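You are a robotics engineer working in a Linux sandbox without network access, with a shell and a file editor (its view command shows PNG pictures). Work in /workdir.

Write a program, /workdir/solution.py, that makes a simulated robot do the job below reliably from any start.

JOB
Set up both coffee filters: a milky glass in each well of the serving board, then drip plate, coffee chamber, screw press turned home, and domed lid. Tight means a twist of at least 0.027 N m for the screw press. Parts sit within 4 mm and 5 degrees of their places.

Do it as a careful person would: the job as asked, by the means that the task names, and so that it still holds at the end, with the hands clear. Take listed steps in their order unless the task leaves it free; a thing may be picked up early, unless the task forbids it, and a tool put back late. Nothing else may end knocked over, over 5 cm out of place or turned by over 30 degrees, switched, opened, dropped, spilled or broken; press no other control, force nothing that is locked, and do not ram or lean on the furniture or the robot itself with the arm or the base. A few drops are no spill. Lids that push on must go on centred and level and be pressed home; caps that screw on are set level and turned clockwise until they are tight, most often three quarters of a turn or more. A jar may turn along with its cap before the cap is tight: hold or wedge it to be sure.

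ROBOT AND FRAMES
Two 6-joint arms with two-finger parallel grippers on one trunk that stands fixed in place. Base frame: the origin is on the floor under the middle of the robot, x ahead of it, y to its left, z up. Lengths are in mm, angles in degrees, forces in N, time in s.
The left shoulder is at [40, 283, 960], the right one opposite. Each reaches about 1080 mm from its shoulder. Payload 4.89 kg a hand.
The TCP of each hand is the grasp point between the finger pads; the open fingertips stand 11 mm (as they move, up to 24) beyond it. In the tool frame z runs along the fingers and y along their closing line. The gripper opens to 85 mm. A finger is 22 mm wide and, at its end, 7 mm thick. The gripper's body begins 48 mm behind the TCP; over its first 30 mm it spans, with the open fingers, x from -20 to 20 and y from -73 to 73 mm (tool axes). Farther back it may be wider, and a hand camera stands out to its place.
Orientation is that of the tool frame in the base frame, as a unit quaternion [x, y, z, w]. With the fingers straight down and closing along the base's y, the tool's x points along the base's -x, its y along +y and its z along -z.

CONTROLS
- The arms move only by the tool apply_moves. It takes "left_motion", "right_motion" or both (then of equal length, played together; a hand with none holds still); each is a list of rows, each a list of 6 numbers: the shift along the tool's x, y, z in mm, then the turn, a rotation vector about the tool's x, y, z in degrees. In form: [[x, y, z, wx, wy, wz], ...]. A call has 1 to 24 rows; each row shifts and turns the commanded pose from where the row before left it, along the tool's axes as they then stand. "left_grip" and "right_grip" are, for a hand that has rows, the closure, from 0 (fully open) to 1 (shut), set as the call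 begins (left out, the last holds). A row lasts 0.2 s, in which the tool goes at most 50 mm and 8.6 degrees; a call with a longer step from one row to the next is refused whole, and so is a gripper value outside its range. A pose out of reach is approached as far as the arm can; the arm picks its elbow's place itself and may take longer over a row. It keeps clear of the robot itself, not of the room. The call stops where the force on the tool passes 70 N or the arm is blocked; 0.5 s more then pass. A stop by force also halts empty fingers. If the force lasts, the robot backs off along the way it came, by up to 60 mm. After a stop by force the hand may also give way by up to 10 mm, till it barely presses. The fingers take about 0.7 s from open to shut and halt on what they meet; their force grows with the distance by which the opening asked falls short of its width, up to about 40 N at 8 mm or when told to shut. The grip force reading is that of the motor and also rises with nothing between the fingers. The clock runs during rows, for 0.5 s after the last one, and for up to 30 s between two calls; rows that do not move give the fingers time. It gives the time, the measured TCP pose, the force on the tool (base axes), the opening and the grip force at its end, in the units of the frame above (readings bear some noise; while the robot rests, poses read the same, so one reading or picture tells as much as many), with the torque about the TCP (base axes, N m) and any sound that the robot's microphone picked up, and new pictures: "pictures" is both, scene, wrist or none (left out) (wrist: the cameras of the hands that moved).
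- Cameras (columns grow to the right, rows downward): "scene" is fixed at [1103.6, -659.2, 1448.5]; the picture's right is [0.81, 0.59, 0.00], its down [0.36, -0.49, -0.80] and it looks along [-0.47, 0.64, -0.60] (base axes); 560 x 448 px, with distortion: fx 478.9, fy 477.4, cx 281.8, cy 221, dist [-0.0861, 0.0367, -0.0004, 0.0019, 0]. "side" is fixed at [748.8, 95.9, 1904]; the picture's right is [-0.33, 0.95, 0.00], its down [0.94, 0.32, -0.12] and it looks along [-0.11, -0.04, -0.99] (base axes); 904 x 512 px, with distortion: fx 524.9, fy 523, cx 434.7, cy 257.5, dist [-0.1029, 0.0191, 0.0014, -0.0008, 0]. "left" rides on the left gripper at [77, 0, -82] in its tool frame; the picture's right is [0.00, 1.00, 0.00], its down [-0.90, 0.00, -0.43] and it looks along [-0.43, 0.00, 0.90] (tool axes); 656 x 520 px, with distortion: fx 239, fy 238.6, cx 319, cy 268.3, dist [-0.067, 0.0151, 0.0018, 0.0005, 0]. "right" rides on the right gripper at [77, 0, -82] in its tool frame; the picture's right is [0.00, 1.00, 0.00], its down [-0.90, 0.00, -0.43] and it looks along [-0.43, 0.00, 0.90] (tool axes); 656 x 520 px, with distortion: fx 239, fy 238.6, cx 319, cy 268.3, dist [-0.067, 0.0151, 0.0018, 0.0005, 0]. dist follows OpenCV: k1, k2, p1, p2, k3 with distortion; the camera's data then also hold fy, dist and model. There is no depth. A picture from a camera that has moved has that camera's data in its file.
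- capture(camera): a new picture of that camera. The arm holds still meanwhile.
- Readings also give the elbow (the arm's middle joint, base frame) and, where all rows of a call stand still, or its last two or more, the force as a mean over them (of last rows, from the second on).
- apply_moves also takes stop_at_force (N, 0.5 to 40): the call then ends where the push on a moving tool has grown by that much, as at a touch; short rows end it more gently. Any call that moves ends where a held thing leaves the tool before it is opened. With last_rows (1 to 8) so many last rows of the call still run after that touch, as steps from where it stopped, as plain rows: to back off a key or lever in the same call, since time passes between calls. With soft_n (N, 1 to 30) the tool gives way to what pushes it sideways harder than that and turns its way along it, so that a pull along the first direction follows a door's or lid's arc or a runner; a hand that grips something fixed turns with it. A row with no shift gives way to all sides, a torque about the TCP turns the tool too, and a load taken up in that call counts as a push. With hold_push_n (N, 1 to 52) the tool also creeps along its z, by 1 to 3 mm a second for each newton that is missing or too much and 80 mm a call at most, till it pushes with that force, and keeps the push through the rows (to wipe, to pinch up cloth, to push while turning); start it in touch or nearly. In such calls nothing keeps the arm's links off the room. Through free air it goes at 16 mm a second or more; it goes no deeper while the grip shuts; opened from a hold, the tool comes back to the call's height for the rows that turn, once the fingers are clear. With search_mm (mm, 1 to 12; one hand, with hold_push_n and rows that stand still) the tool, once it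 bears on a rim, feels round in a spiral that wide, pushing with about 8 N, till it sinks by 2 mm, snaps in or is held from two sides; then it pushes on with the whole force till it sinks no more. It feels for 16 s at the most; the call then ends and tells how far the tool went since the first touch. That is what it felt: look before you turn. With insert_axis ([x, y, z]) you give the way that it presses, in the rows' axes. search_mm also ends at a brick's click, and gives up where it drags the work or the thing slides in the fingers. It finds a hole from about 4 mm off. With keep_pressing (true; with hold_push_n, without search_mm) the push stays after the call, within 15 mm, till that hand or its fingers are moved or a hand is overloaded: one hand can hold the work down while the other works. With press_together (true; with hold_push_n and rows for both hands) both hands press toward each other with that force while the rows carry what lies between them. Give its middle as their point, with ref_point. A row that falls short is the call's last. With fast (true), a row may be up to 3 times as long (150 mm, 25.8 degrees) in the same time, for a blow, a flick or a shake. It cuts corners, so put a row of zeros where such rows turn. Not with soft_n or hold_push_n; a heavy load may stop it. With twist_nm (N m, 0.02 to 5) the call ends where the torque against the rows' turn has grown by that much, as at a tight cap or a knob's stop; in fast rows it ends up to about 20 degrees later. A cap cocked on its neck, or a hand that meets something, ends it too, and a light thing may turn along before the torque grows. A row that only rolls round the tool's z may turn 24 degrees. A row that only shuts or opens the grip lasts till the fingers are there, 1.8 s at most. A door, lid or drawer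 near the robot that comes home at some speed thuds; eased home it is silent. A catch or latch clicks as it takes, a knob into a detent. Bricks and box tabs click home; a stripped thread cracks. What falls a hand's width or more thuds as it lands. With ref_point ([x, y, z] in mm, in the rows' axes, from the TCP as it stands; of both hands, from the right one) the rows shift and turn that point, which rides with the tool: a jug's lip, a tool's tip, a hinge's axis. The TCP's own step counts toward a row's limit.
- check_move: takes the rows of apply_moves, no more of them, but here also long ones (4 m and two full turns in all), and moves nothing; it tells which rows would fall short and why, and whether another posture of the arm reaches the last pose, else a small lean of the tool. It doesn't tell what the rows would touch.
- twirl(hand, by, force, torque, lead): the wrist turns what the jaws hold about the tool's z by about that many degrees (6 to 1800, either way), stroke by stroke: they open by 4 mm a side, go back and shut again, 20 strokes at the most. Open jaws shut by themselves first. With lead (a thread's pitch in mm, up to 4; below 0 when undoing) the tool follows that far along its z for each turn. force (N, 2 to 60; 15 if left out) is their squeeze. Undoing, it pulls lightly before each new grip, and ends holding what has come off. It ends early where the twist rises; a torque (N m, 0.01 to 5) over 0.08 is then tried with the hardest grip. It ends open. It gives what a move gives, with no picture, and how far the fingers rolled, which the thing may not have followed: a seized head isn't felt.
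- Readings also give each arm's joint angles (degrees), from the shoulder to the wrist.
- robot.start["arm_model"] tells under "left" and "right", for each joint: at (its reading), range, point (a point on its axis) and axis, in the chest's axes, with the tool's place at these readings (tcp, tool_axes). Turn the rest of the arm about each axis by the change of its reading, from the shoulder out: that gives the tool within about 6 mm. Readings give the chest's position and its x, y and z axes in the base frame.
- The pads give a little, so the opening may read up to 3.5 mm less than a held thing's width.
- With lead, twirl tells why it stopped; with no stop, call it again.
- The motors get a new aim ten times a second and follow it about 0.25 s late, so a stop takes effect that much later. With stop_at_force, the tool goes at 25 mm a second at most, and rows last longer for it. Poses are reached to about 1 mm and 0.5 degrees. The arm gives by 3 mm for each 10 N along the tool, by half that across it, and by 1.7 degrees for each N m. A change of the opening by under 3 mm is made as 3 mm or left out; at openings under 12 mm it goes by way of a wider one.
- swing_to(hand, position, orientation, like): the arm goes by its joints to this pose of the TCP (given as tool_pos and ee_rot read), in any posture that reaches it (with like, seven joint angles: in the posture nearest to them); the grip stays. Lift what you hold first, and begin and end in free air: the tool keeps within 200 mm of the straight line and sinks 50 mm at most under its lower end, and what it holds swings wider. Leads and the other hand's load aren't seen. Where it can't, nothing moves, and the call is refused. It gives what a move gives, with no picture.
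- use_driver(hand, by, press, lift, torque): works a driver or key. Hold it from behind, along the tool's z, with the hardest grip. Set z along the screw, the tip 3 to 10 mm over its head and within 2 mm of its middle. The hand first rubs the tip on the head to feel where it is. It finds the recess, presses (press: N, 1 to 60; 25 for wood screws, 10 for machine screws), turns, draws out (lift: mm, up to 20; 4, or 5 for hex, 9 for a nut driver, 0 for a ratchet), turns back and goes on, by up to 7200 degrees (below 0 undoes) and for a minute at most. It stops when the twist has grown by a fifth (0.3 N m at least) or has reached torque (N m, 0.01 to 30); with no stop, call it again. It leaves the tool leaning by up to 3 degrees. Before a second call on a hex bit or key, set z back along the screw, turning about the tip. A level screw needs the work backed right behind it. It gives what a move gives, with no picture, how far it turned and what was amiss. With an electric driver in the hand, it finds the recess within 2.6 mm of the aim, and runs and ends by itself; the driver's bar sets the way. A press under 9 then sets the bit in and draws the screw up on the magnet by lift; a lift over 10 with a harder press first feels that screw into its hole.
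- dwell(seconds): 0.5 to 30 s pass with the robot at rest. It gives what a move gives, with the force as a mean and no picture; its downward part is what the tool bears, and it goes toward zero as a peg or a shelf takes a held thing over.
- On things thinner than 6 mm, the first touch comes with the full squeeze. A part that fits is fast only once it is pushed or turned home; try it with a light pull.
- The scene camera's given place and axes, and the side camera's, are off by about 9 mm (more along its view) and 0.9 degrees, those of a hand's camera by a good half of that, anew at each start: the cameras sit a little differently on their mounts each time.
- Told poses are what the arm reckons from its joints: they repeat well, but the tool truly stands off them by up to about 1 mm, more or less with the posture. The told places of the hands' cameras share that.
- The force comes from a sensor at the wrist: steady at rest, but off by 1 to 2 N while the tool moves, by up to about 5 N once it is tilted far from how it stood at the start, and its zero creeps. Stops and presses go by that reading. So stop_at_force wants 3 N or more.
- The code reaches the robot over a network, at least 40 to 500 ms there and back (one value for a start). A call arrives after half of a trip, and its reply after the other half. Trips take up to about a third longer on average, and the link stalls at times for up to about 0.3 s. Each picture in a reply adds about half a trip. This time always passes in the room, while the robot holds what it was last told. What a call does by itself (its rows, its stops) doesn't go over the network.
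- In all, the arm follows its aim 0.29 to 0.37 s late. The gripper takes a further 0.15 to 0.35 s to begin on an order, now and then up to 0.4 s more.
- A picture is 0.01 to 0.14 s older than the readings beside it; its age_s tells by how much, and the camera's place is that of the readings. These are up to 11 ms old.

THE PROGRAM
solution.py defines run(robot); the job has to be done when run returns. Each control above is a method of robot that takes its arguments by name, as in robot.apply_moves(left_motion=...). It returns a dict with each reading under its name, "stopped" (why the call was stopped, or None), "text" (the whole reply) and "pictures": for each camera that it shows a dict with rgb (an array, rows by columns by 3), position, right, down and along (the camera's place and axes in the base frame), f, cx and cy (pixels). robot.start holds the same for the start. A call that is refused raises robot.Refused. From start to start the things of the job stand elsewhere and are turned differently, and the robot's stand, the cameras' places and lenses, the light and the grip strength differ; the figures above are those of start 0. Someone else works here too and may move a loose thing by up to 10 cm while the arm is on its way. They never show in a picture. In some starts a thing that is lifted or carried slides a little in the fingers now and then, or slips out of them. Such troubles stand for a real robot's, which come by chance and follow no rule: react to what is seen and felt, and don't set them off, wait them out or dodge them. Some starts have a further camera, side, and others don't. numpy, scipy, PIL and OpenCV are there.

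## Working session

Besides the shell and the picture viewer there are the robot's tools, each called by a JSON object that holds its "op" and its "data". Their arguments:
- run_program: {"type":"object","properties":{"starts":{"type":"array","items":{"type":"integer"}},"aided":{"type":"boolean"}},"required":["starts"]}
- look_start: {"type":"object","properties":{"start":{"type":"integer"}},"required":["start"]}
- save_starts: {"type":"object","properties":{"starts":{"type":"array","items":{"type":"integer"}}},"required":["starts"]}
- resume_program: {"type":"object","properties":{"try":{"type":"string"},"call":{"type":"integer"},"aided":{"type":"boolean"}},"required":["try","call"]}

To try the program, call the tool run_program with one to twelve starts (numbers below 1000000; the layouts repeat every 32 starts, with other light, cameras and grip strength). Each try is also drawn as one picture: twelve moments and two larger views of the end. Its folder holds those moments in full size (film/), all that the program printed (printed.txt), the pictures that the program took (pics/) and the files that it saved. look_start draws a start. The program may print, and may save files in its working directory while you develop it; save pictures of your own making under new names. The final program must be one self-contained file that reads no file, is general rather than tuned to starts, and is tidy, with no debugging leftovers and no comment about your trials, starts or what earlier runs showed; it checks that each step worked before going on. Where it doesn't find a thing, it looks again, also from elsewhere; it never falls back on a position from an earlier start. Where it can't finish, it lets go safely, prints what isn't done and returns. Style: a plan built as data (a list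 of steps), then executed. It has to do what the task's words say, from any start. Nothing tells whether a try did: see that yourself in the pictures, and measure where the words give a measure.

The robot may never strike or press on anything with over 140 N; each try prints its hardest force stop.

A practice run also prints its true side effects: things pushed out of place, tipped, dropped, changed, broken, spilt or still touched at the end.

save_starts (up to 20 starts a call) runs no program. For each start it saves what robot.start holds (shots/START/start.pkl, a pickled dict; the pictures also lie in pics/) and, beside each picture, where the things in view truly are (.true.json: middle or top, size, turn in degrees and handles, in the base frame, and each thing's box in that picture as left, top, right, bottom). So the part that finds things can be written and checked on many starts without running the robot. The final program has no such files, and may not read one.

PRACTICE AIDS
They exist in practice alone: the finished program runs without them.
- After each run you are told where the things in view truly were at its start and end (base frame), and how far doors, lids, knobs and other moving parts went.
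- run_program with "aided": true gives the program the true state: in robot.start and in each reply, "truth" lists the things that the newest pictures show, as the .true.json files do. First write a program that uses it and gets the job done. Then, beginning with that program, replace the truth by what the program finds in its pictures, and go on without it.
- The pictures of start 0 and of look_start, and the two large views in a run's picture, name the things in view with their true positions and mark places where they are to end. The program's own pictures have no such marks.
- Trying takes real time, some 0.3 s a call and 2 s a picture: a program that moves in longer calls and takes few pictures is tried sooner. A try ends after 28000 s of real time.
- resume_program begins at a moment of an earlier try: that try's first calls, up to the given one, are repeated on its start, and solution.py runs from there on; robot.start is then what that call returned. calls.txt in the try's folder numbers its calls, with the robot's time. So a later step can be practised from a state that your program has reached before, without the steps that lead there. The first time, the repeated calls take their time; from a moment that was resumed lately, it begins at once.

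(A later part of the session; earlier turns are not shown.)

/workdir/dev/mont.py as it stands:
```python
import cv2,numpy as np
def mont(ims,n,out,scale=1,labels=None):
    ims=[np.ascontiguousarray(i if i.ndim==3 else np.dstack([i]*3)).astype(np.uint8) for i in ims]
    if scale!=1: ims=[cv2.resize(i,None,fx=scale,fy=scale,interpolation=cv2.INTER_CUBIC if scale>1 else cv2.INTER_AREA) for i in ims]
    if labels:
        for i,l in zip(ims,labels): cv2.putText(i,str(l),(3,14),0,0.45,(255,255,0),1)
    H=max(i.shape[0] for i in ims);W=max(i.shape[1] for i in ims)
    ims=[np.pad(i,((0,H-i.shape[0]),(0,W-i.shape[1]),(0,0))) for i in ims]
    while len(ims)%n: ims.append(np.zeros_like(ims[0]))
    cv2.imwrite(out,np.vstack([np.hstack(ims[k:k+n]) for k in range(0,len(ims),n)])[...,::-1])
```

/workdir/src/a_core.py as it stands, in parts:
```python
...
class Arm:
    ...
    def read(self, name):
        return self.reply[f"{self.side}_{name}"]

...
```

View /workdir/runs/010_start0/film.png

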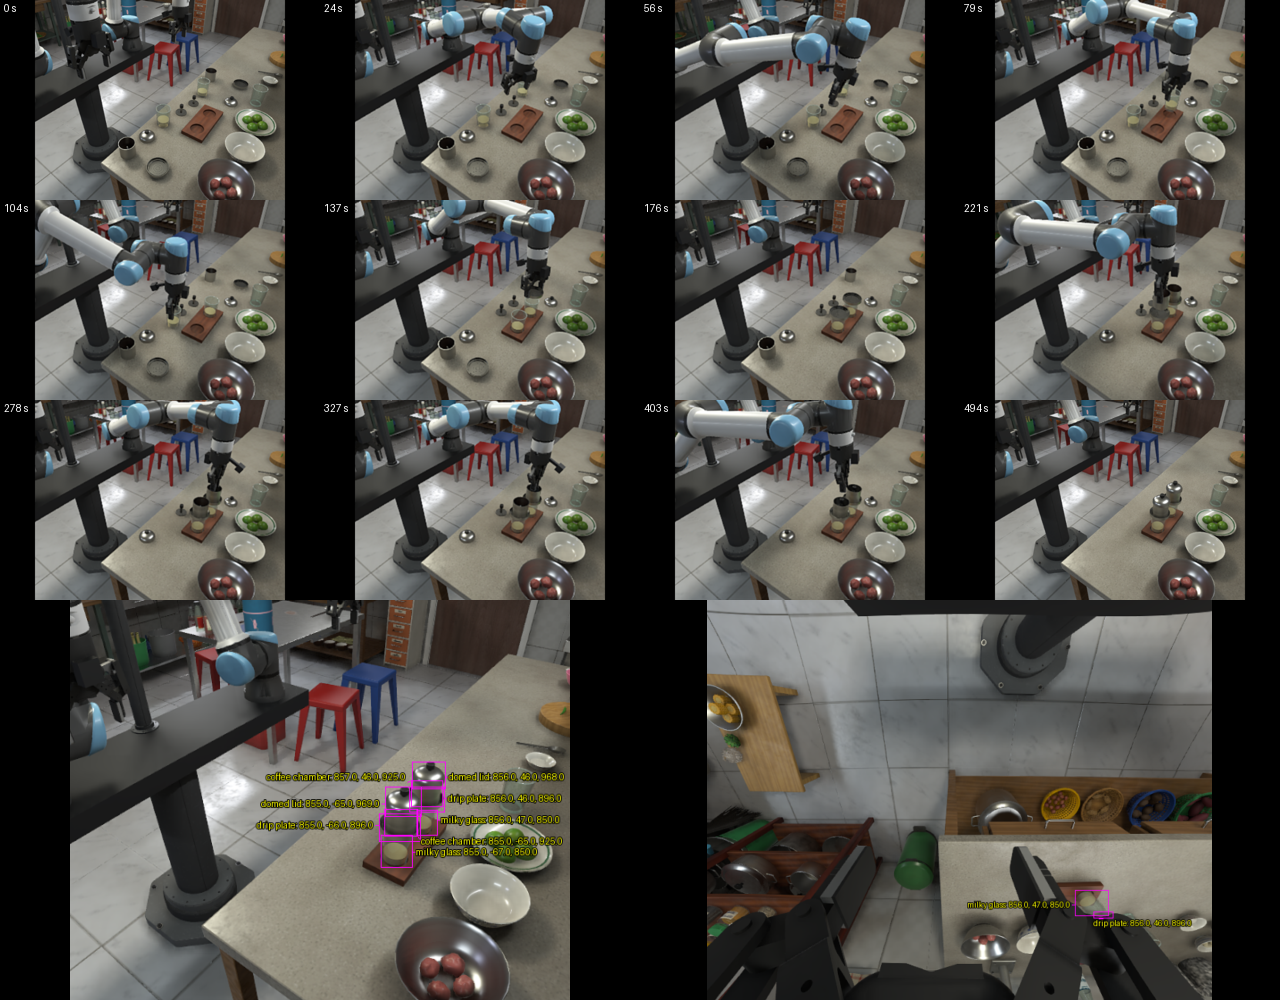

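```bash
cd /workdir && python3 -c "
import pickle,numpy as np
L=pickle.load(open('runs/010_start0/log.pkl','rb'))
for e in L[95:185]:
    r=e['reply']; a=e.get('args',{})
    s='left' if 'left_motion' in a else 'right'
    print(e['n'],e['tag'][:14],e['name'][:6],len(a.get(s+'_motion',[])),{k:v for k,v in a.items() if 'motion' not in k and k!='pictures'},r.get('t'),r.get(s+'_tool_pos'),r.get(s+'_contact_force'),r.get(s+'_ft_torque'),(r.get('stopped') or '')[:40])
" | cut -c1-200
```

```text
95 grip screw pre apply_ 1 {'left_grip': 1.0} 243.2 [750.9, 88.4, 854.0] [-0.8, -0.5, 0.1] [0.08, -0.12, 0.04] 
96 lift screw pre apply_ 3 {} 245.6 [751.4, 88.2, 878.1] [-0.9, -0.2, -0.5] [0.05, -0.13, 0.01] 
97 over screw pre apply_ 13 {} 249.0 [853.4, 47.1, 1039.3] [-1.3, -0.3, -0.4] [0.03, -0.19, 0.01] 
98 set screw pres apply_ 3 {} 250.5 [854.9, 47.1, 1014.7] [-1.2, -0.2, -0.5] [0.02, -0.17, 0.02] 
99 set screw pres apply_ 20 {'stop_at_force': 4} 253.8 [855.5, 47.7, 988.7] [-1.1, 0.0, 0.2] [-0.01, -0.12, 0.03] stopped in row 13 (left hand): the force
100 after screw pr apply_ 1 {'left_grip': 0.6941176470588235} 255.2 [855.5, 47.7, 988.8] [-1.1, 0.0, 0.3] [0.01, -0.15, 0.03] 
101 after screw pr apply_ 4 {} 256.8 [855.4, 47.5, 1024.0] [-1.0, -0.8, -0.2] [0.11, -0.14, 0.03] 
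102 after screw pr apply_ 3 {'left_grip': 0.0} 258.8 [855.2, 47.6, 1034.3] [-1.1, -0.4, -0.4] [0.05, -0.16, 0.03] 
103 turn apply_ 1 {'left_grip': 0.6941176470588235} 260.7 [855.2, 47.6, 1034.3] [-0.8, -0.1, -0.3] [0.01, -0.12, 0.01] 
104 turn apply_ 4 {} 262.3 [853.7, 47.7, 996.6] [-0.3, 0.4, -0.5] [-0.03, -0.02, 0.02] 
105 turn apply_ 3 {} 263.6 [856.0, 46.6, 975.8] [-0.2, 0.2, 0.1] [-0.01, -0.01, 0.01] 
106 turn apply_ 8 {} 266.1 [855.6, 46.6, 975.0] [-0.6, 0.2, -0.4] [-0.02, -0.07, 0.0] 
107 turn apply_ 1 {'left_grip': 1.0} 267.4 [855.7, 46.8, 974.7] [0.0, 0.2, -0.3] [-0.03, 0.02, 0.0] 
108 turn apply_ 2 {} 268.6 [855.5, 46.8, 974.6] [-0.2, 0.5, 2.8] [-0.09, -0.03, 0.0] 
109 turn apply_ 15 {'twist_nm': 0.05} 273.6 [855.8, 46.5, 973.8] [-0.8, 0.9, 3.2] [0.0, 0.01, 0.0] 
110 turn apply_ 1 {} 275.4 [856.0, 46.5, 975.8] [0.1, 0.2, -0.2] [-0.02, 0.02, 0.0] 
111 turn apply_ 1 {'left_grip': 0.7058823529411764} 277.6 [856.0, 46.5, 975.8] [-0.1, 0.1, 0.0] [-0.01, -0.01, 0.0] 
112 turn apply_ 15 {} 281.5 [856.5, 46.4, 975.3] [-0.3, 0.4, 0.0] [-0.05, -0.03, 0.01] 
113 turn apply_ 1 {'left_grip': 1.0} 282.9 [856.3, 46.5, 975.2] [0.0, 0.3, -0.3] [-0.05, 0.02, 0.01] 
114 turn apply_ 2 {} 284.1 [856.2, 46.5, 975.1] [-0.1, 0.5, 3.3] [-0.07, 0.02, 0.01] 
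115 turn apply_ 15 {'twist_nm': 0.05} 288.2 [856.1, 46.7, 974.4] [-0.3, 0.2, 3.5] [-0.14, -0.06, 0.0] 
116 turn apply_ 1 {} 289.4 [856.3, 46.4, 975.1] [-0.8, 0.0, -0.3] [0.01, -0.1, 0.01] 
117 turn apply_ 1 {'left_grip': 0.7058823529411764} 290.7 [856.3, 46.4, 975.2] [-0.7, 0.4, 0.1] [-0.04, -0.09, 0.01] 
118 turn apply_ 15 {} 294.7 [856.7, 46.8, 975.6] [-0.3, 0.0, -0.5] [0.01, -0.03, 0.01] 
119 turn apply_ 1 {'left_grip': 1.0} 296.3 [856.5, 46.7, 975.7] [-0.3, 0.5, -0.5] [-0.03, -0.04, 0.01] 
120 turn apply_ 2 {} 297.5 [856.3, 46.8, 975.6] [0.1, 0.3, 4.4] [-0.04, -0.04, 0.01] 
121 turn apply_ 15 {'twist_nm': 0.05} 301.7 [855.9, 47.0, 975.0] [0.3, -0.4, 4.8] [0.02, 0.0, 0.02] 
122 turn apply_ 1 {} 302.7 [855.8, 47.0, 975.1] [-0.3, 0.1, 0.8] [0.01, -0.09, 0.02] 
123 turn apply_ 1 {'left_grip': 0.7058823529411764} 304.0 [855.8, 47.0, 975.1] [-0.2, 0.5, -0.2] [-0.06, -0.03, 0.01] 
124 turn apply_ 15 {} 307.8 [856.2, 46.3, 975.6] [-0.4, -0.1, 0.1] [0.01, -0.05, 0.0] 
125 turn apply_ 1 {'left_grip': 1.0} 309.4 [856.2, 46.6, 975.7] [-0.4, 0.7, 0.1] [-0.07, -0.03, 0.01] 
126 turn apply_ 2 {} 310.6 [856.1, 46.6, 975.6] [-0.1, 0.7, 3.2] [-0.06, 0.05, 0.02] 
127 turn apply_ 15 {'twist_nm': 0.05} 314.3 [856.0, 47.0, 974.7] [-0.4, -0.1, 3.6] [-0.06, -0.01, 0.01] 
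128 turn apply_ 1 {} 315.4 [855.9, 46.9, 975.0] [-0.3, 0.5, -0.4] [-0.04, -0.03, 0.0] 
129 turn apply_ 1 {'left_grip': 0.7058823529411764} 316.8 [855.9, 47.0, 975.5] [-0.4, 0.4, -0.9] [-0.05, -0.04, 0.0] 
130 turn apply_ 15 {} 320.6 [856.3, 47.1, 975.7] [-0.1, 0.5, -0.1] [-0.06, -0.01, 0.02] 
131 turn apply_ 1 {'left_grip': 1.0} 322.0 [856.3, 47.1, 975.9] [0.2, 0.2, -0.3] [0.0, 0.04, 0.03] 
132 turn apply_ 2 {} 323.2 [856.1, 47.1, 975.7] [0.1, 0.2, 3.3] [0.01, 0.01, 0.02] 
133 turn apply_ 15 {'twist_nm': 0.05} 327.1 [855.8, 47.0, 975.0] [0.5, 1.2, 3.1] [-0.1, -0.06, 0.01] 
134 turn apply_ 1 {} 328.1 [855.7, 46.9, 975.4] [-0.4, 0.6, -0.6] [-0.07, -0.04, 0.02] 
135 turn apply_ 1 {'left_grip': 0.7058823529411764} 329.5 [855.8, 46.9, 975.6] [-0.2, 0.6, -0.1] [-0.07, -0.01, 0.01] 
136 turn apply_ 15 {} 333.4 [855.8, 46.9, 975.8] [0.1, 0.9, -0.5] [-0.13, 0.05, 0.01] 
137 turn apply_ 1 {'left_grip': 1.0} 334.9 [855.8, 46.9, 975.4] [-0.2, 0.7, -0.5] [-0.07, -0.01, 0.01] 
138 turn apply_ 2 {} 336.0 [855.6, 46.9, 975.3] [-0.2, 0.4, 2.6] [-0.03, -0.04, 0.0] 
139 turn apply_ 15 {'twist_nm': 0.05} 341.4 [855.7, 46.7, 974.6] [0.5, 0.3, 2.6] [-0.06, 0.02, 0.02] 
140 turn apply_ 1 {} 342.5 [855.7, 46.7, 975.1] [0.0, 0.7, -0.4] [-0.1, 0.01, 0.0] 
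141 turn apply_ 1 {'left_grip': 0.7058823529411764} 344.3 [856.1, 46.7, 975.9] [-0.2, 0.6, -0.5] [-0.07, -0.01, 0.0] 
142 turn apply_ 15 {} 348.1 [856.0, 46.8, 975.2] [0.0, 0.9, 0.2] [-0.11, 0.01, 0.01] 
143 turn apply_ 1 {'left_grip': 1.0} 349.5 [856.0, 46.7, 976.1] [0.0, 1.1, -0.3] [-0.12, 0.02, 0.01] 
144 turn apply_ 2 {} 350.6 [855.8, 46.8, 975.9] [0.3, 0.5, 4.0] [-0.06, -0.02, 0.01] 
145 turn apply_ 15 {'twist_nm': 0.05} 353.6 [855.8, 47.2, 975.6] [-0.9, 1.1, 0.6] [-0.12, -0.03, 0.0] stopped in row 11 (left hand): the torqu
146 turn dwell 0 {'seconds': 0.5} 354.8 [429.9, -377.1, 1119.9] [0.6, 0.2, 0.0] [-0.03, 0.09, -0.01] 
147 turn dwell 0 {'seconds': 0.5} 355.9 [430.0, -377.1, 1119.9] [1.0, 0.4, -0.1] [-0.05, 0.15, 0.0] 
148 turn dwell 0 {'seconds': 0.5} 357.1 [430.0, -377.1, 1119.9] [0.6, 0.4, 0.0] [-0.06, 0.08, 0.0] 
149 turn apply_ 4 {} 358.7 [856.1, 46.4, 975.0] [-1.2, 2.0, 11.4] [-0.06, 0.03, 0.0] 
150 turn apply_ 4 {} 360.3 [856.1, 46.4, 974.9] [0.0, 0.6, 10.8] [-0.16, 0.03, 0.02] 
151 turn dwell 0 {'seconds': 0.5} 361.6 [429.7, -377.1, 1120.0] [0.6, 0.4, -0.3] [-0.04, 0.07, 0.0] 
152 turn dwell 0 {'seconds': 0.5} 362.8 [429.7, -377.1, 1120.0] [0.5, 0.0, -0.4] [0.02, 0.06, 0.0] 
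153 turn dwell 0 {'seconds': 0.5} 364.0 [429.6, -377.1, 1120.0] [0.5, 0.2, -0.4] [0.0, 0.07, 0.0] 
154 turn dwell 0 {'seconds': 0.5} 365.2 [429.7, -377.1, 1120.0] [0.8, 0.4, -0.5] [-0.04, 0.12, 0.0] 
155 turn apply_ 1 {} 366.1 [856.1, 46.3, 975.0] [-0.1, 0.9, 7.4] [-0.16, -0.01, 0.0] 
156 turn apply_ 1 {'left_grip': 0.7058823529411764} 367.8 [856.0, 46.3, 975.3] [-0.1, 0.9, -0.2] [-0.12, -0.01, 0.0] 
157 turn apply_ 3 {} 369.1 [856.5, 46.6, 970.4] [0.0, 0.9, -0.1] [-0.12, 0.02, 0.01] 
158 after turn apply_ 4 {} 370.8 [852.7, 47.9, 999.5] [-0.5, 0.5, 0.2] [-0.06, -0.06, -0.01] 
159 after turn apply_ 3 {'left_grip': 0.0} 372.7 [847.6, 50.3, 1014.9] [-0.1, 0.6, -0.3] [-0.07, 0.0, 0.01] 
160 after turn apply_ 15 {} 376.7 [431.3, 378.4, 1119.9] [-0.1, 0.7, -0.2] [-0.07, 0.0, 0.01] 
161 hover screw pr apply_ 16 {'right_grip': 0.5294117647058824} 380.7 [737.8, -2.7, 928.3] [0.6, 0.9, 0.0] [-0.14, 0.07, 0.0] 
162 down screw pre apply_ 4 {} 382.3 [739.0, -4.8, 887.9] [0.3, 0.5, 0.3] [-0.07, 0.05, 0.0] 
163 down screw pre apply_ 9 {'stop_at_force': 4} 384.9 [738.5, -4.8, 853.6] [0.5, 0.4, 0.1] [-0.05, 0.06, -0.03] 
164 grip screw pre apply_ 1 {'right_grip': 1.0} 386.6 [738.5, -4.8, 853.7] [0.5, 0.6, 0.3] [-0.06, 0.06, -0.03] 
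165 lift screw pre apply_ 3 {} 388.1 [738.4, -4.7, 878.8] [0.8, 0.5, -0.2] [-0.07, 0.1, -0.05] 
166 over screw pre apply_ 13 {} 391.5 [853.1, -65.7, 1039.0] [0.2, 1.0, 0.3] [-0.15, 0.01, -0.05] 
167 set screw pres apply_ 2 {} 392.7 [853.0, -64.7, 1015.7] [0.4, 0.2, 0.1] [-0.05, 0.05, 0.02] 
168 set screw pres apply_ 20 {'stop_at_force': 4} 396.2 [854.0, -64.7, 987.7] [0.2, 0.9, 0.0] [-0.14, 0.02, -0.05] stopped in row 14 (right hand): the forc
169 after screw pr apply_ 1 {'right_grip': 0.6941176470588235} 397.7 [854.0, -64.7, 987.8] [0.5, 0.9, -0.2] [-0.14, 0.06, -0.05] 
170 after screw pr apply_ 4 {} 399.4 [854.2, -64.6, 1022.8] [0.5, 0.5, -0.3] [-0.04, 0.07, -0.03] 
171 after screw pr apply_ 3 {'right_grip': 0.0} 401.3 [853.8, -64.4, 1033.4] [0.7, 0.1, -0.1] [-0.01, 0.11, -0.01] 
172 turn apply_ 1 {'right_grip': 0.6941176470588235} 403.2 [853.8, -64.4, 1033.4] [0.8, 0.3, 0.1] [-0.04, 0.12, -0.02] 
173 turn apply_ 4 {} 404.9 [854.4, -64.9, 997.5] [0.4, -0.3, 0.2] [0.06, 0.05, 0.02] 
174 turn apply_ 3 {} 406.2 [854.6, -65.2, 975.7] [0.7, 0.0, 0.1] [0.02, 0.09, 0.02] 
175 turn apply_ 8 {} 408.6 [854.7, -65.5, 975.7] [0.4, 0.2, -0.2] [0.0, 0.04, 0.0] 
176 turn apply_ 1 {'right_grip': 1.0} 410.0 [854.8, -65.5, 975.4] [0.5, 0.1, -0.2] [-0.01, 0.07, 0.0] 
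177 turn apply_ 2 {} 411.2 [854.7, -65.5, 975.3] [0.3, 0.2, 3.5] [-0.03, 0.07, -0.01] 
178 turn apply_ 15 {'twist_nm': 0.05} 414.9 [854.5, -65.7, 974.8] [0.7, -0.2, 1.2] [0.0, 0.1, 0.02] stopped in row 14 (right hand): the torq
179 turn dwell 0 {'seconds': 0.5} 416.1 [854.5, -65.7, 974.8] [0.6, 0.2, 0.9] [0.0, 0.08, 0.01] 
180 turn dwell 0 {'seconds': 0.5} 417.3 [854.5, -65.7, 974.8] [0.6, 0.0, 1.1] [0.04, 0.08, 0.01] 
181 turn dwell 0 {'seconds': 0.5} 418.5 [854.5, -65.7, 974.8] [0.7, 0.2, 0.8] [0.01, 0.12, 0.01] 
182 turn apply_ 2 {} 419.7 [854.9, -65.4, 974.7] [0.1, -0.3, 6.0] [-0.03, 0.18, 0.0] 
183 turn apply_ 4 {} 421.4 [855.2, -65.2, 974.3] [0.3, 0.0, 5.6] [0.06, 0.07, 0.02] 
184 turn dwell 0 {'seconds': 0.5} 422.5 [855.2, -65.2, 974.3] [0.2, -0.1, 5.6] [0.03, 0.08, 0.02] 
```

```bash
cd /workdir && cat > dev/exp_twist.py <<'E'
def run(robot):
    def call(rows,**k):
        r=robot.apply_moves(left_motion=rows,**k)
        extra=[l for l in r['text'].split('\n') if not l.startswith(('t:','left','right','chest','taken','stopped in row'))]
        if extra: print('  EXTRA',extra)
        return r
    def yaw(r):
        A=Rotation.from_quat(r['left_ee_rot']).as_matrix(); return np.degrees(np.arctan2(-A[0,1],A[1,1]))
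    def tr(r):
        return [(t['name'][-5:],round(t['yaw']),t['centre'][:2],t['foot_top_z'][0]) for t in r.get('truth',[]) if np.hypot(t['centre'][0]-855,t['centre'][1]-48)<20]
    Z=[0.]*6
    r=call([Z,Z],pictures='both'); print(yaw(r),r['left_contact_force'],tr(r))
    depth=2.5
    def push(N):
        nonlocal depth,r
        for i in range(3):
            f=r['left_contact_force'][2]
            if abs(f-N)<1: break
            d=np.clip((N-f)/1.8,-8,8); depth+=d
            r=call([[0,0,d/2,0,0,0]]*2+[Z,Z])
        print('push',r['left_contact_force'],round(depth,1),r['left_tool_pos'])
    def turn(by,step,tw,pic=False):
        nonlocal r
        y0=yaw(r); n=int(round(by/step))
        r=call([[0,0,0,0,0,step]]*n,twist_nm=tw,**({'pictures':'both'} if pic else {}))
        print('  turn',by,step,tw,'went %.0f'%((y0-yaw(r))%360),bool(r['stopped']),r['left_contact_force'],r['left_ft_torque'],tr(r) if pic else '')
        return r['stopped']
    def regrip():
        nonlocal r
        f=r['left_contact_force'][2]
        if f>1.5: r=call([[0,0,-f/1.5/2,0,0,0]]*2)
        r=call([Z],left_grip=0.7)
        back=(150-yaw(r)); n=int(np.ceil(abs(back)/23))
        r=call([[0,0,0,0,0,-back/n]]*n)
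        d=np.array([855.8,46.8,975])-r['left_tool_pos']; A=Rotation.from_quat(r['left_ee_rot']).as_matrix()
        r=call([list(A.T@d)+[0,0,0]])
        r=call([Z],left_grip=1); print('regrip',r['left_tool_pos'],round(yaw(r)))
    push(10); turn(240,10,0.08,True)
    regrip()
    for N in (4,8,12,20):
        for tw in (0.05,0.07,0.09,0.12,0.15,0.2,0.26):
            push(N)
            if not turn(40,5,tw): break
        r=call([Z],pictures='both'); print(tr(r))
        regrip()
E
cat src/a_core.py dev/exp_twist.py > solution.py
```

```text
(no output)
```

{"op": "resume_program", "data": {"try": "010_start0", "call": 144, "aided": true}}

```text
start 0: the program ran to its end; ended at 473 s after 77 calls; force stops 0; side effects: filter press is still touched; picture: runs/011_start0/film.png
truly, at the start (base frame, mm): milky glass middle [752.0, 178.0, 842.0], turned -2.0 degrees; drip plate middle [885.0, 375.0, 809.0], turned 99.0 degrees; coffee chamber middle [722.0, 335.0, 830.0], turned -16.0 degrees; domed lid middle [899.0, 199.0, 818.0], turned 177.0 degrees; milky glass middle [715.0, -110.0, 842.0], turned -57.0 degrees; drip plate middle [834.0, -310.0, 809.0], turned 38.0 degrees; coffee chamber middle [704.0, -320.0, 830.0], turned -93.0 degrees; domed lid middle [709.0, -213.0, 818.0], turned 77.0 degrees; screw press middle [740.0, -4.0, 823.0], turned 11.0 degrees; screw press middle [753.0, 88.0, 823.0], turned 11.0 degrees; serving board middle [855.0, -10.0, 809.0], turned -90.0 degrees
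truly, at the end (base frame, mm): milky glass middle [857.0, 47.0, 850.0], turned -17.0 degrees; drip plate middle [857.0, 46.0, 896.0], turned -127.0 degrees; coffee chamber middle [858.0, 46.0, 925.0], turned 111.0 degrees; domed lid middle [899.0, 199.0, 818.0], turned 177.0 degrees; milky glass middle [855.0, -67.0, 850.0], turned -59.0 degrees; drip plate middle [855.0, -66.0, 896.0], turned 69.0 degrees; coffee chamber middle [855.0, -66.0, 925.0], turned -76.0 degrees; domed lid middle [709.0, -213.0, 818.0], turned 77.0 degrees; screw press middle [740.0, -4.0, 823.0], turned 11.0 degrees; screw press middle [858.0, 46.0, 940.0], turned 157.0 degrees; serving board middle [856.0, -11.0, 809.0], turned -90.0 degrees; lime half middle [1009.0, 110.0, 820.0], turned -90.0 degrees; lime half middle [1040.0, 77.0, 821.0], turned 0.0 degrees; lime plate middle [1040.0, 110.0, 812.0], turned -90.0 degrees; lime half middle [1040.0, 142.0, 821.0], turned 180.0 degrees; lime half middle [1071.0, 110.0, 820.0], turned 90.0 degrees
truly, parts that move: utensil drawer slides from 0 (shut) to 315 (open) mm: 0 at the start, 0 to 0 on the way, 0 at the end; spoon drawer slides from 0 (shut) to 315 (open) mm: 0 at the start, 0 to 0 on the way, 0 at the end
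75.3] 150
push [0.3, 0.6, 3.6] 7.7 [856.5, 46.5, 975.2]
  turn 40 5 0.05 went 40 False [0.0, 0.0, 2.7] [0.0, 0.01, 0.03] 
[('glass', -11, [856.0, 47.0], 808.0), ('plate', 5, [855.0, 47.0], 887.0), ('amber', -110, [856.0, 46.0], 895.0), ('press', -63, [856.0, 46.0], 916.0)]
regrip [855.5, 46.3, 974.7] 150
push [0.2, 0.8, 8.5] 13.1 [855.2, 46.4, 974.4]
  turn 40 5 0.05 went 1 True [-0.9, 1.1, 1.2] [-0.11, -0.01, -0.01] 
push [-0.1, 0.6, 9.3] 18.0 [854.9, 46.2, 974.5]
  turn 40 5 0.07 went 3 True [-0.1, 1.2, 1.8] [-0.06, 0.09, 0.0] 
push [-0.2, 1.1, 7.1] 22.0 [854.8, 46.2, 974.8]
  turn 40 5 0.09 went 40 False [-0.1, 1.5, 7.1] [-0.15, 0.12, 0.01] 
[('glass', -12, [856.0, 47.0], 808.0), ('plate', -38, [855.0, 47.0], 887.0), ('amber', -154, [856.0, 46.0], 895.0), ('press', -108, [856.0, 46.0], 916.0)]
regrip [855.2, 47.5, 974.7] 150
push [-0.5, 1.4, 12.8] 30.3 [855.1, 47.3, 974.4]
  turn 40 5 0.05 went 0 True [-0.2, 0.9, 0.5] [-0.04, -0.07, 0.01] 
push [-0.7, 1.7, 12.0] 36.7 [855.2, 47.3, 974.3]
  turn 40 5 0.07 went 2 True [0.0, 0.8, 1.8] [-0.08, 0.0, -0.02] 
push [-0.9, 1.3, 12.5] 43.1 [855.2, 47.1, 974.3]
  turn 40 5 0.09 went 2 True [-0.1, 1.1, 1.3] [-0.07, 0.06, -0.01] 
push [-0.3, 1.1, 11.8] 50.1 [854.6, 47.0, 974.3]
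  turn 40 5 0.12 went 40 False [-0.2, 0.8, 12.2] [-0.15, 0.09, 0.06] 
[('glass', -13, [856.0, 47.0], 808.0), ('plate', -79, [857.0, 47.0], 887.0), ('amber', 164, [856.0, 46.0], 895.0), ('press', -150, [856.0, 46.0], 916.0)]
regrip [856.5, 46.9, 975.9] 150
push [0.0, 0.5, 19.4] 61.9 [855.8, 46.8, 975.2]
  turn 40 5 0.05 went 1 True [-0.7, 0.7, 1.4] [-0.08, -0.05, -0.01] 
push [-1.0, 1.3, 20.3] 73.6 [856.2, 46.5, 974.8]
  turn 40 5 0.07 went 1 True [0.0, 0.4, 1.0] [-0.03, -0.03, 0.01] 
push [-1.6, -0.1, 20.7] 85.9 [857.0, 46.7, 973.7]
  turn 40 5 0.09 went 5 True [-0.2, 1.0, 1.3] [-0.04, -0.02, 0.0] 
push [-1.9, 1.7, 20.4] 97.3 [857.6, 46.0, 973.2]
  turn 40 5 0.12 went 3 True [-0.8, 0.9, 2.5] [-0.08, 0.04, 0.0] 
push [-1.7, 1.4, 20.6] 108.4 [857.9, 45.5, 973.0]
  turn 40 5 0.15 went 6 True [0.2, 0.8, 1.3] [-0.08, -0.08, 0.01] 
push [-2.6, 1.3, 20.6] 119.9 [859.4, 45.3, 972.8]
  turn 40 5 0.2 went 13 True [-0.6, 1.2, 3.3] [-0.04, 0.11, -0.01] 
push [-3.2, 1.3, 19.8] 130.9 [859.5, 45.0, 972.7]
  turn 40 5 0.26 went 40 False [-4.3, 0.7, 20.4] [-0.05, 0.59, 0.11] 
[('glass', -16, [858.0, 47.0], 808.0), ('plate', -127, [859.0, 46.0], 887.0), ('amber', 111, [860.0, 45.0], 894.0), ('press', 157, [860.0, 45.0], 916.0)]
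regrip [855.8, 46.9, 974.3] 150
```

```bash
cd /workdir && head -20 runs/011_start0/printed.txt | cut -c1-250; grep -c EXTRA runs/011_start0/printed.txt
```

```text
148.8964426790249 [0.2, 0.7, 3.4] [('glass', -11, [856.0, 47.0], 808.0), ('plate', 63, [855.0, 46.0], 887.0), ('amber', -50, [855.0, 47.0], 895.0), ('press', -170, [855.0, 47.0], 917.0)]
push [-0.4, 0.0, 10.9] 6.2 [855.7, 47.0, 975.5]
  turn 240 10 0.08 went 214 True [-0.8, 0.8, 0.8] [-0.03, -0.01, 0.0] [('glass', -11, [856.0, 47.0], 808.0), ('plate', 44, [856.0, 47.0], 887.0), ('amber', -70, [857.0, 47.0], 895.0), ('press', -23, [857.0, 47.0], 917.0)]
regrip [856.9, 46.4, 975.3] 150
push [0.3, 0.6, 3.6] 7.7 [856.5, 46.5, 975.2]
  turn 40 5 0.05 went 40 False [0.0, 0.0, 2.7] [0.0, 0.01, 0.03] 
[('glass', -11, [856.0, 47.0], 808.0), ('plate', 5, [855.0, 47.0], 887.0), ('amber', -110, [856.0, 46.0], 895.0), ('press', -63, [856.0, 46.0], 916.0)]
regrip [855.5, 46.3, 974.7] 150
push [0.2, 0.8, 8.5] 13.1 [855.2, 46.4, 974.4]
  turn 40 5 0.05 went 1 True [-0.9, 1.1, 1.2] [-0.11, -0.01, -0.01] 
push [-0.1, 0.6, 9.3] 18.0 [854.9, 46.2, 974.5]
  turn 40 5 0.07 went 3 True [-0.1, 1.2, 1.8] [-0.06, 0.09, 0.0] 
push [-0.2, 1.1, 7.1] 22.0 [854.8, 46.2, 974.8]
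  turn 40 5 0.09 went 40 False [-0.1, 1.5, 7.1] [-0.15, 0.12, 0.01] 
[('glass', -12, [856.0, 47.0], 808.0), ('plate', -38, [855.0, 47.0], 887.0), ('amber', -154, [856.0, 46.0], 895.0), ('press', -108, [856.0, 46.0], 916.0)]
regrip [855.2, 47.5, 974.7] 150
push [-0.5, 1.4, 12.8] 30.3 [855.1, 47.3, 974.4]
  turn 40 5 0.05 went 0 True [-0.2, 0.9, 0.5] [-0.04, -0.07, 0.01] 
push [-0.7, 1.7, 12.0] 36.7 [855.2, 47.3, 974.3]
  turn 40 5 0.07 went 2 True [0.0, 0.8, 1.8] [-0.08, 0.0, -0.02] 
0
```

```bash
cd /workdir && cat > dev/exp_peck.py <<'E'
import time
def run(robot):
    r=None
    def call(rows,**k):
        nonlocal r
        r=robot.apply_moves(left_motion=rows,**k)
        extra=[l for l in r['text'].split('\n') if not l.startswith(('t:','left','right','chest','taken','stopped in row'))]
        if extra: print('  EXTRA',extra)
        return r
    def tr():
        return [(t['name'][-5:],t['centre'][:2],t['foot_top_z'][0],t['tilt']) for t in r.get('truth',[]) if np.hypot(t['centre'][0]-855,t['centre'][1]-48)<20 and t['name'][-5:] in('amber','press')]
    Z=[0.]*6
    call([Z,Z],pictures='wrist'); print(r['left_tool_pos'],tr())
    A=Rotation.from_quat(r['left_ee_rot']).as_matrix()
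    aim=np.array(r['left_tool_pos'])
    def go(p,step,**k):
        nonlocal aim
        d=np.array(p)-aim; n=int(np.ceil(np.linalg.norm(d)/step))
        call([list(A.T@d/n)+[0,0,0]]*n,**k); aim=np.array(r['left_tool_pos'] if r['stopped'] else p,float)
    c=np.array([854.2,47.])
    for off in [(0,0),(1,0),(2,0),(-1,0),(-2,0),(-3,0),(0,1),(0,2),(0,-1),(0,-2),(0,-3)]:
        go([*(c+off),1000],8); go([*(c+off),994],3)
        go([*(c+off),972],2,stop_at_force=3,pictures='wrist')
        print(off,r['left_tool_pos'],r['left_contact_force'],tr())
        go([*aim[:2],998],8)
E
cat src/a_core.py dev/exp_peck.py > solution.py
```

```text
(no output)
```

{"op": "resume_program", "data": {"try": "010_start0", "call": 98, "aided": true}}

```text
start 0: the program ran to its end; ended at 318 s after 45 calls; force stops 0; side effects: filter press is still touched; picture: runs/012_start0/film.png
truly, at the start (base frame, mm): milky glass middle [752.0, 178.0, 842.0], turned -2.0 degrees; drip plate middle [885.0, 375.0, 809.0], turned 99.0 degrees; coffee chamber middle [722.0, 335.0, 830.0], turned -16.0 degrees; domed lid middle [899.0, 199.0, 818.0], turned 177.0 degrees; milky glass middle [715.0, -110.0, 842.0], turned -57.0 degrees; drip plate middle [834.0, -310.0, 809.0], turned 38.0 degrees; coffee chamber middle [704.0, -320.0, 830.0], turned -93.0 degrees; domed lid middle [709.0, -213.0, 818.0], turned 77.0 degrees; screw press middle [740.0, -4.0, 823.0], turned 11.0 degrees; screw press middle [753.0, 88.0, 823.0], turned 11.0 degrees; serving board middle [855.0, -10.0, 809.0], turned -90.0 degrees
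truly, at the end (base frame, mm): milky glass middle [856.0, 47.0, 850.0], turned -10.0 degrees; drip plate middle [856.0, 45.0, 896.0], turned 78.0 degrees; coffee chamber middle [857.0, 44.0, 948.0], turned -37.0 degrees; domed lid middle [899.0, 199.0, 818.0], turned 177.0 degrees; milky glass middle [855.0, -67.0, 850.0], turned -58.0 degrees; drip plate middle [854.0, -66.0, 896.0], turned 70.0 degrees; coffee chamber middle [855.0, -65.0, 925.0], turned -75.0 degrees; domed lid middle [709.0, -213.0, 818.0], turned 77.0 degrees; screw press middle [740.0, -4.0, 823.0], turned 11.0 degrees; screw press middle [857.0, 44.0, 968.0], turned 10.0 degrees; serving board middle [855.0, -10.0, 809.0], turned -90.0 degrees; lime half middle [1009.0, 110.0, 820.0], turned -90.0 degrees; lime half middle [1040.0, 77.0, 821.0], turned 0.0 degrees; lime plate middle [1040.0, 110.0, 812.0], turned -90.0 degrees; lime half middle [1040.0, 142.0, 821.0], turned 180.0 degrees; lime half middle [1071.0, 110.0, 820.0], turned 90.0 degrees
truly, parts that move: utensil drawer slides from 0 (shut) to 315 (open) mm: 0 at the start, 0 to 0 on the way, 0 at the end; spoon drawer slides from 0 (shut) to 315 (open) mm: 0 at the start, 0 to 0 on the way, 0 at the end
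[854.9, 47.4, 1014.7] [('amber', [856.0, 47.0], 895.0, 0), ('press', [857.0, 47.0], 961.0, 0)]
(0, 0) [854.6, 47.1, 988.7] [-1.6, -0.5, 0.1] [('amber', [856.0, 47.0], 895.0, 0), ('press', [857.0, 46.0], 935.0, 0)]
(1, 0) [854.5, 46.9, 988.6] [-1.2, 0.0, 0.3] [('amber', [856.0, 47.0], 895.0, 0), ('press', [857.0, 46.0], 935.0, 0)]
(2, 0) [856.5, 47.1, 988.9] [-1.5, 0.1, -0.1] [('amber', [858.0, 47.0], 895.0, 0), ('press', [859.0, 46.0], 935.0, 0)]
(-1, 0) [853.1, 47.0, 988.4] [-0.7, 0.1, 0.3] [('amber', [857.0, 47.0], 895.0, 0), ('press', [856.0, 46.0], 935.0, 0)]
(-2, 0) [852.0, 47.2, 988.3] [-0.8, 0.0, 0.2] [('amber', [855.0, 47.0], 895.0, 0), ('press', [854.0, 46.0], 935.0, 0)]
(-3, 0) [850.6, 47.4, 975.8] [-1.0, -0.3, 0.8] [('amber', [853.0, 47.0], 895.0, 1), ('press', [853.0, 47.0], 921.0, 1)]
(0, 1) [854.0, 47.7, 975.6] [-0.8, -0.5, 0.7] [('amber', [857.0, 47.0], 895.0, 1), ('press', [857.0, 47.0], 921.0, 1)]
(0, 2) [853.6, 49.3, 975.7] [-0.9, -0.2, 0.7] [('amber', [856.0, 49.0], 895.0, 1), ('press', [856.0, 49.0], 921.0, 1)]
(0, -1) [853.9, 46.0, 975.7] [-0.8, 0.0, 0.2] [('amber', [857.0, 45.0], 895.0, 1), ('press', [856.0, 45.0], 921.0, 1)]
(0, -2) [854.4, 45.0, 975.6] [-0.9, 0.4, 0.5] [('amber', [857.0, 44.0], 895.0, 1), ('press', [857.0, 44.0], 921.0, 1)]
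(0, -3) [854.1, 44.4, 975.6] [-1.2, 0.1, 0.6] [('amber', [857.0, 44.0], 895.0, 0), ('press', [856.0, 44.0], 921.0, 0)]
```

```bash
cd /workdir && python3 - <<'E'
s=open('dev/exp_peck.py').read()
s=s[:s.index("    c=np.array")]+'''    c=np.array([854.2,47.])+[2.5,-1.5]
    go([*c,996],3,stop_at_force=4,pictures='wrist'); print(r['left_tool_pos'],r['left_contact_force'],tr())
    go([*c,972],2,stop_at_force=4,pictures='wrist'); print(r['left_tool_pos'],r['left_contact_force'],tr())
    for k in range(6):
        go([*aim[:2],aim[2]-1.5],2,pictures='wrist'); print(r['left_tool_pos'],r['left_contact_force'],tr())
        if r['left_contact_force'][2]>10: break
    for k in range(1,7):
        a=k*np.pi/3
        go(aim+0.8*np.array([np.cos(a),np.sin(a),0]),2,pictures='wrist'); print('w',r['left_tool_pos'],r['left_contact_force'],tr())
'''
open('dev/exp_peck2.py','w').write(s)
E
cat src/a_core.py dev/exp_peck2.py > solution.py
```

```text
(no output)
```

{"op": "resume_program", "data": {"try": "010_start0", "call": 98, "aided": true}}

```text
start 0: the program ran to its end; ended at 269 s after 15 calls; force stops 0; side effects: filter press is still touched; picture: runs/013_start0/film.png
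truly, at the start (base frame, mm): milky glass middle [752.0, 178.0, 842.0], turned -2.0 degrees; drip plate middle [885.0, 375.0, 809.0], turned 99.0 degrees; coffee chamber middle [722.0, 335.0, 830.0], turned -16.0 degrees; domed lid middle [899.0, 199.0, 818.0], turned 177.0 degrees; milky glass middle [715.0, -110.0, 842.0], turned -57.0 degrees; drip plate middle [834.0, -310.0, 809.0], turned 38.0 degrees; coffee chamber middle [704.0, -320.0, 830.0], turned -93.0 degrees; domed lid middle [709.0, -213.0, 818.0], turned 77.0 degrees; screw press middle [740.0, -4.0, 823.0], turned 11.0 degrees; screw press middle [753.0, 88.0, 823.0], turned 11.0 degrees; serving board middle [855.0, -10.0, 809.0], turned -90.0 degrees
truly, at the end (base frame, mm): milky glass middle [856.0, 47.0, 850.0], turned -10.0 degrees; drip plate middle [857.0, 46.0, 896.0], turned 76.0 degrees; coffee chamber middle [859.0, 45.0, 925.0], turned -37.0 degrees; domed lid middle [899.0, 199.0, 818.0], turned 177.0 degrees; milky glass middle [855.0, -67.0, 850.0], turned -58.0 degrees; drip plate middle [854.0, -66.0, 896.0], turned 70.0 degrees; coffee chamber middle [855.0, -65.0, 925.0], turned -75.0 degrees; domed lid middle [709.0, -213.0, 818.0], turned 77.0 degrees; screw press middle [740.0, -4.0, 823.0], turned 11.0 degrees; screw press middle [859.0, 45.0, 949.0], turned 10.0 degrees; serving board middle [855.0, -10.0, 809.0], turned -90.0 degrees; lime half middle [1009.0, 110.0, 820.0], turned -90.0 degrees; lime half middle [1040.0, 77.0, 821.0], turned 0.0 degrees; lime plate middle [1040.0, 110.0, 812.0], turned -90.0 degrees; lime half middle [1040.0, 142.0, 821.0], turned 180.0 degrees; lime half middle [1071.0, 110.0, 820.0], turned 90.0 degrees
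[854.9, 47.4, 1014.7] [('amber', [856.0, 47.0], 895.0, 0), ('press', [857.0, 47.0], 961.0, 0)]
[857.0, 46.1, 996.4] [-1.0, -0.2, -0.2] [('amber', [858.0, 47.0], 895.0, 0), ('press', [860.0, 45.0], 942.0, 0)]
[857.0, 46.1, 988.9] [-1.4, -0.3, 0.5] [('amber', [858.0, 46.0], 895.0, 0), ('press', [859.0, 45.0], 935.0, 0)]
[857.3, 45.3, 989.0] [-1.6, 0.3, 2.3] [('amber', [858.0, 46.0], 895.0, 0), ('press', [860.0, 45.0], 935.0, 0)]
[856.9, 45.6, 988.6] [-1.4, 0.4, 5.7] [('amber', [858.0, 46.0], 895.0, 0), ('press', [859.0, 45.0], 935.0, 0)]
[856.6, 45.8, 988.2] [-1.4, 0.5, 7.3] [('amber', [858.0, 46.0], 895.0, 0), ('press', [859.0, 45.0], 934.0, 0)]
[856.5, 45.6, 982.6] [-0.7, -0.3, -0.3] [('amber', [859.0, 46.0], 895.0, 0), ('press', [859.0, 45.0], 929.0, 0)]
[856.7, 45.7, 982.0] [-0.4, -0.4, -0.4] [('amber', [859.0, 46.0], 895.0, 0), ('press', [859.0, 45.0], 928.0, 0)]
[856.6, 45.7, 979.5] [-1.2, 0.0, -0.4] [('amber', [859.0, 46.0], 895.0, 0), ('press', [859.0, 45.0], 926.0, 0)]
w [857.4, 46.6, 979.8] [-1.1, -0.2, -0.2] [('amber', [859.0, 46.0], 895.0, 0), ('press', [860.0, 46.0], 926.0, 0)]
w [857.0, 47.2, 979.4] [-1.0, -0.4, -0.2] [('amber', [859.0, 46.0], 895.0, 0), ('press', [859.0, 46.0], 926.0, 0)]
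w [856.0, 46.7, 979.4] [-0.7, 0.2, -0.4] [('amber', [859.0, 46.0], 895.0, 0), ('press', [858.0, 46.0], 925.0, 0)]
w [856.1, 46.7, 979.5] [-0.6, 0.1, -0.4] [('amber', [859.0, 46.0], 895.0, 0), ('press', [858.0, 46.0], 925.0, 0)]
w [855.8, 45.1, 979.5] [-0.9, 0.0, 0.0] [('amber', [859.0, 45.0], 895.0, 0), ('press', [858.0, 44.0], 926.0, 0)]
w [856.8, 45.8, 979.2] [-1.0, -0.1, 0.0] [('amber', [859.0, 45.0], 895.0, 0), ('press', [859.0, 45.0], 925.0, 0)]
```

```bash
cd /workdir && python3 - <<'E'
import sys; sys.path.insert(0,'dev')
from mont import mont
import pickle,numpy as np
ims=[];lab=[]
for s in range(12):
    S=pickle.load(open(f'shots/{s}/start.pkl','rb')); ims.append(np.asarray(S['pictures']['scene']['rgb'])); lab.append(s)
mont(ims,4,'v/scenes.png',0.9,lab)
E
```

```text
(no output)
```

View /workdir/v/scenes.png

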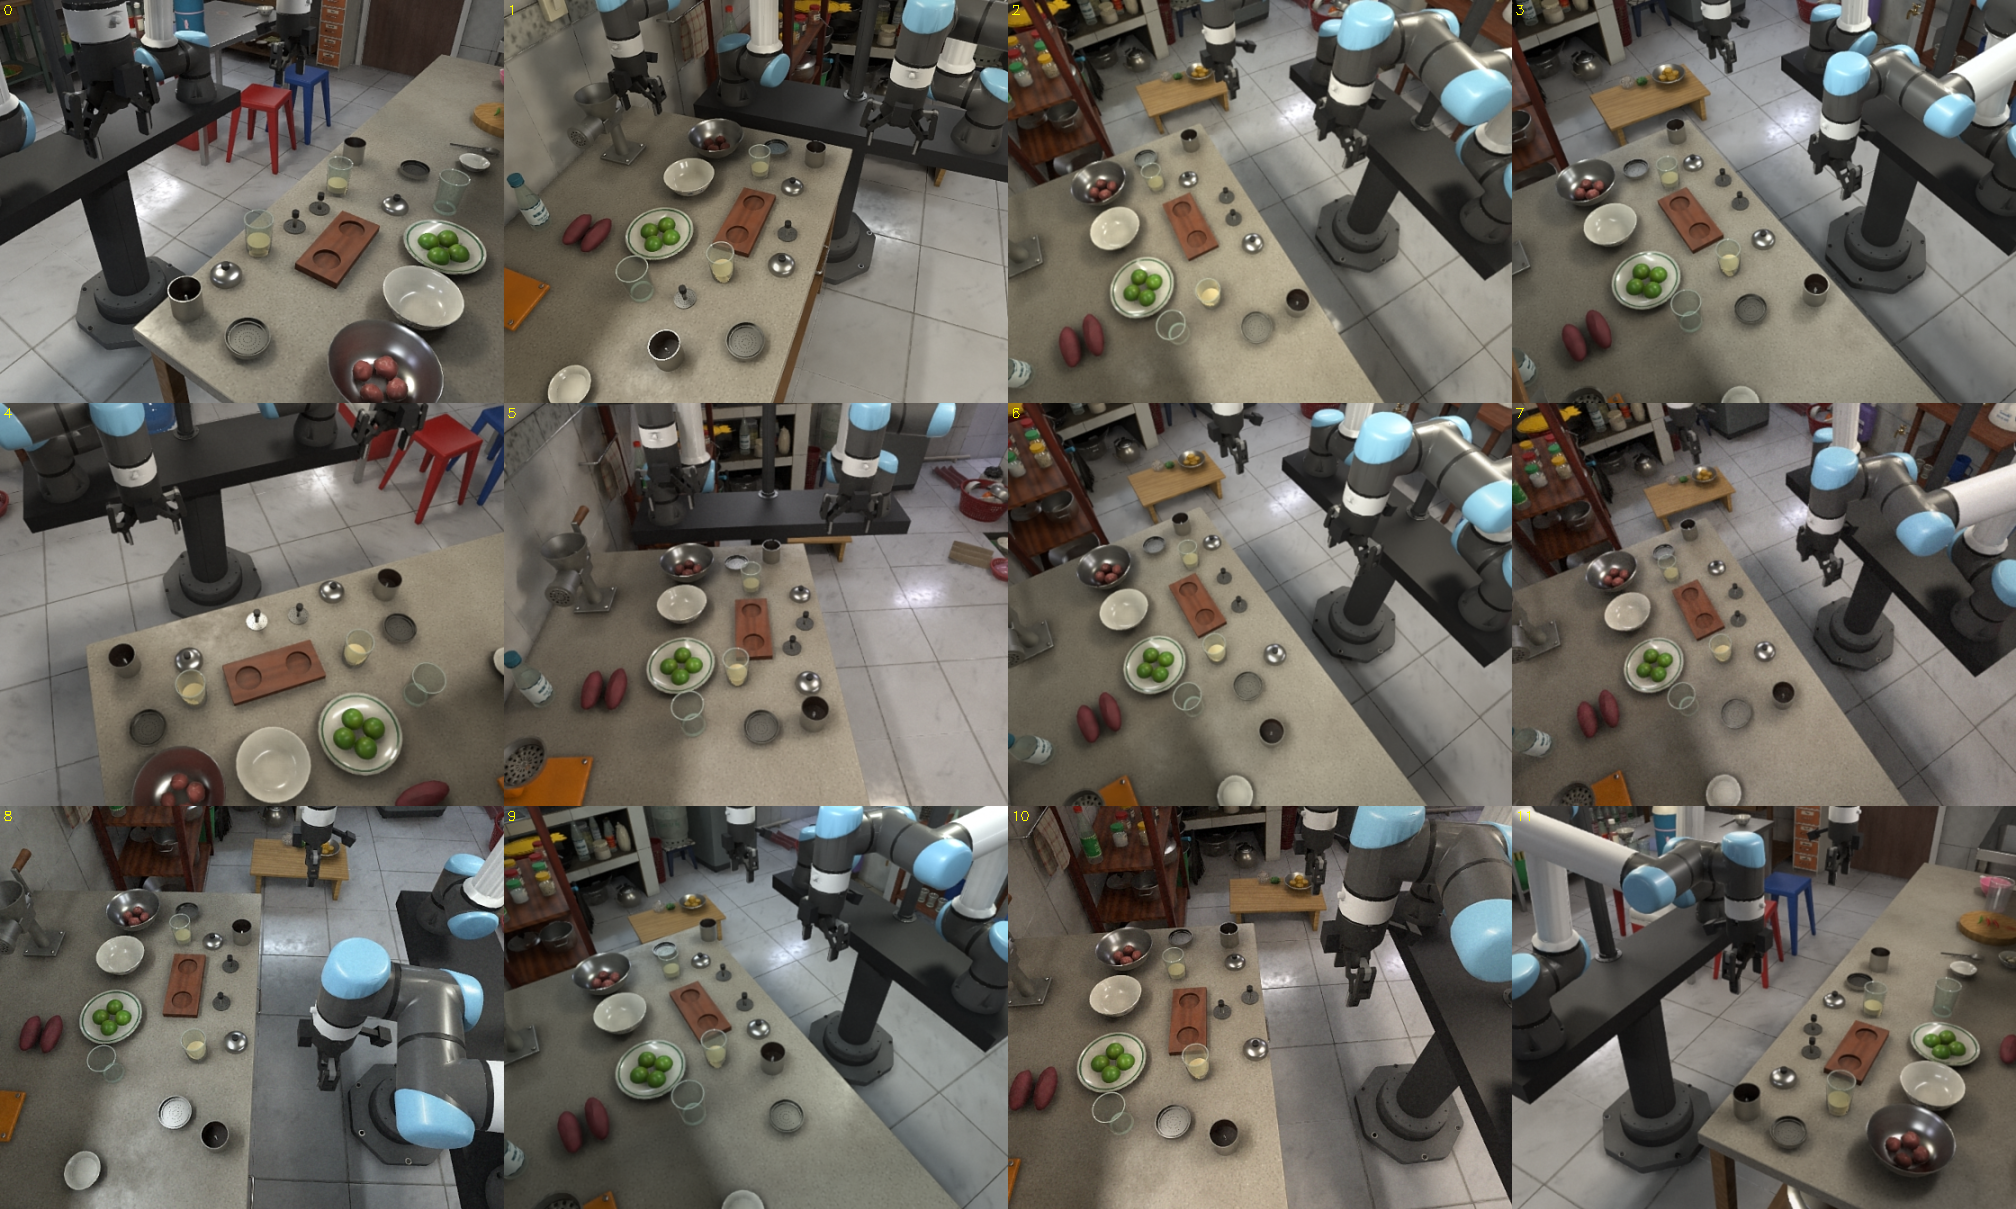

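```bash
cd /workdir && cat > dev/data.py <<'E'
import pickle,json,cv2,numpy as np,glob,os
def load(run):
    L=pickle.load(open(f'{run}/log.pkl','rb')); out=[]
    for i,e in enumerate(L):
        for cam in e['pics']:
            f=f"{run}/pics/{e['n']:03d}_{cam}"
            if not os.path.exists(f+'.png'): continue
            out.append(dict(n=e['n'],tag=e['tag'],cam=cam,file=f,truth=e['reply'].get('truth'),reply=e['reply'] if 'left_tool_pos' in e['reply'] else L[i-1]['reply']))
    return L,out
def picture(d):
    j=json.load(open(d['file']+'.json')); j['rgb']=cv2.imread(d['file']+'.png')[...,::-1].copy(); return j
E
python3 - <<'E'
import sys; sys.path.insert(0,'dev')
from data import *; from mont import mont
L,P=load('runs/010_start0')
print([(p['n'],p['tag'],p['cam']) for p in P])
print(open(P[6]['file']+'.json').read()[:700])
S=[p for p in P if p['tag'] in('survey','calib')]
mont([picture(p)['rgb'] for p in S],4,'v/a.png',0.75,[(p['n'],p['tag'],p['cam']) for p in S])
E
```

```text
[(0, '', 'scene'), (0, '', 'right'), (0, '', 'left'), (0, '', 'side'), (2, 'survey', 'left'), (4, 'calib', 'left'), (5, 'calib', 'left'), (8, 'calib', 'left'), (15, 'calib', 'right'), (17, 'calib', 'right'), (58, 'down drip plate', 'right'), (70, 'down coffee chamber', 'left'), (73, 'over coffee chamber', 'left'), (80, 'hover coffee chamber', 'right'), (82, 'down coffee chamber', 'right'), (85, 'over coffee chamber', 'right'), (94, 'down screw press', 'left'), (97, 'over screw press', 'left'), (99, 'set screw press', 'left'), (208, 'down domed lid', 'right')]
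{"position": [741.2, 30.7, 1010.9], "right": [0.345, 0.9386, 0.0039], "down": [0.655, -0.2437, 0.7153], "along": [0.6724, -0.2442, -0.6988], "f": 239.0, "cx": 319.0, "cy": 268.3, "fy": 238.6, "dist": [-0.067, 0.0151, 0.0018, 0.0005, 0], "model": "radial", "age_s": 0.046}
```

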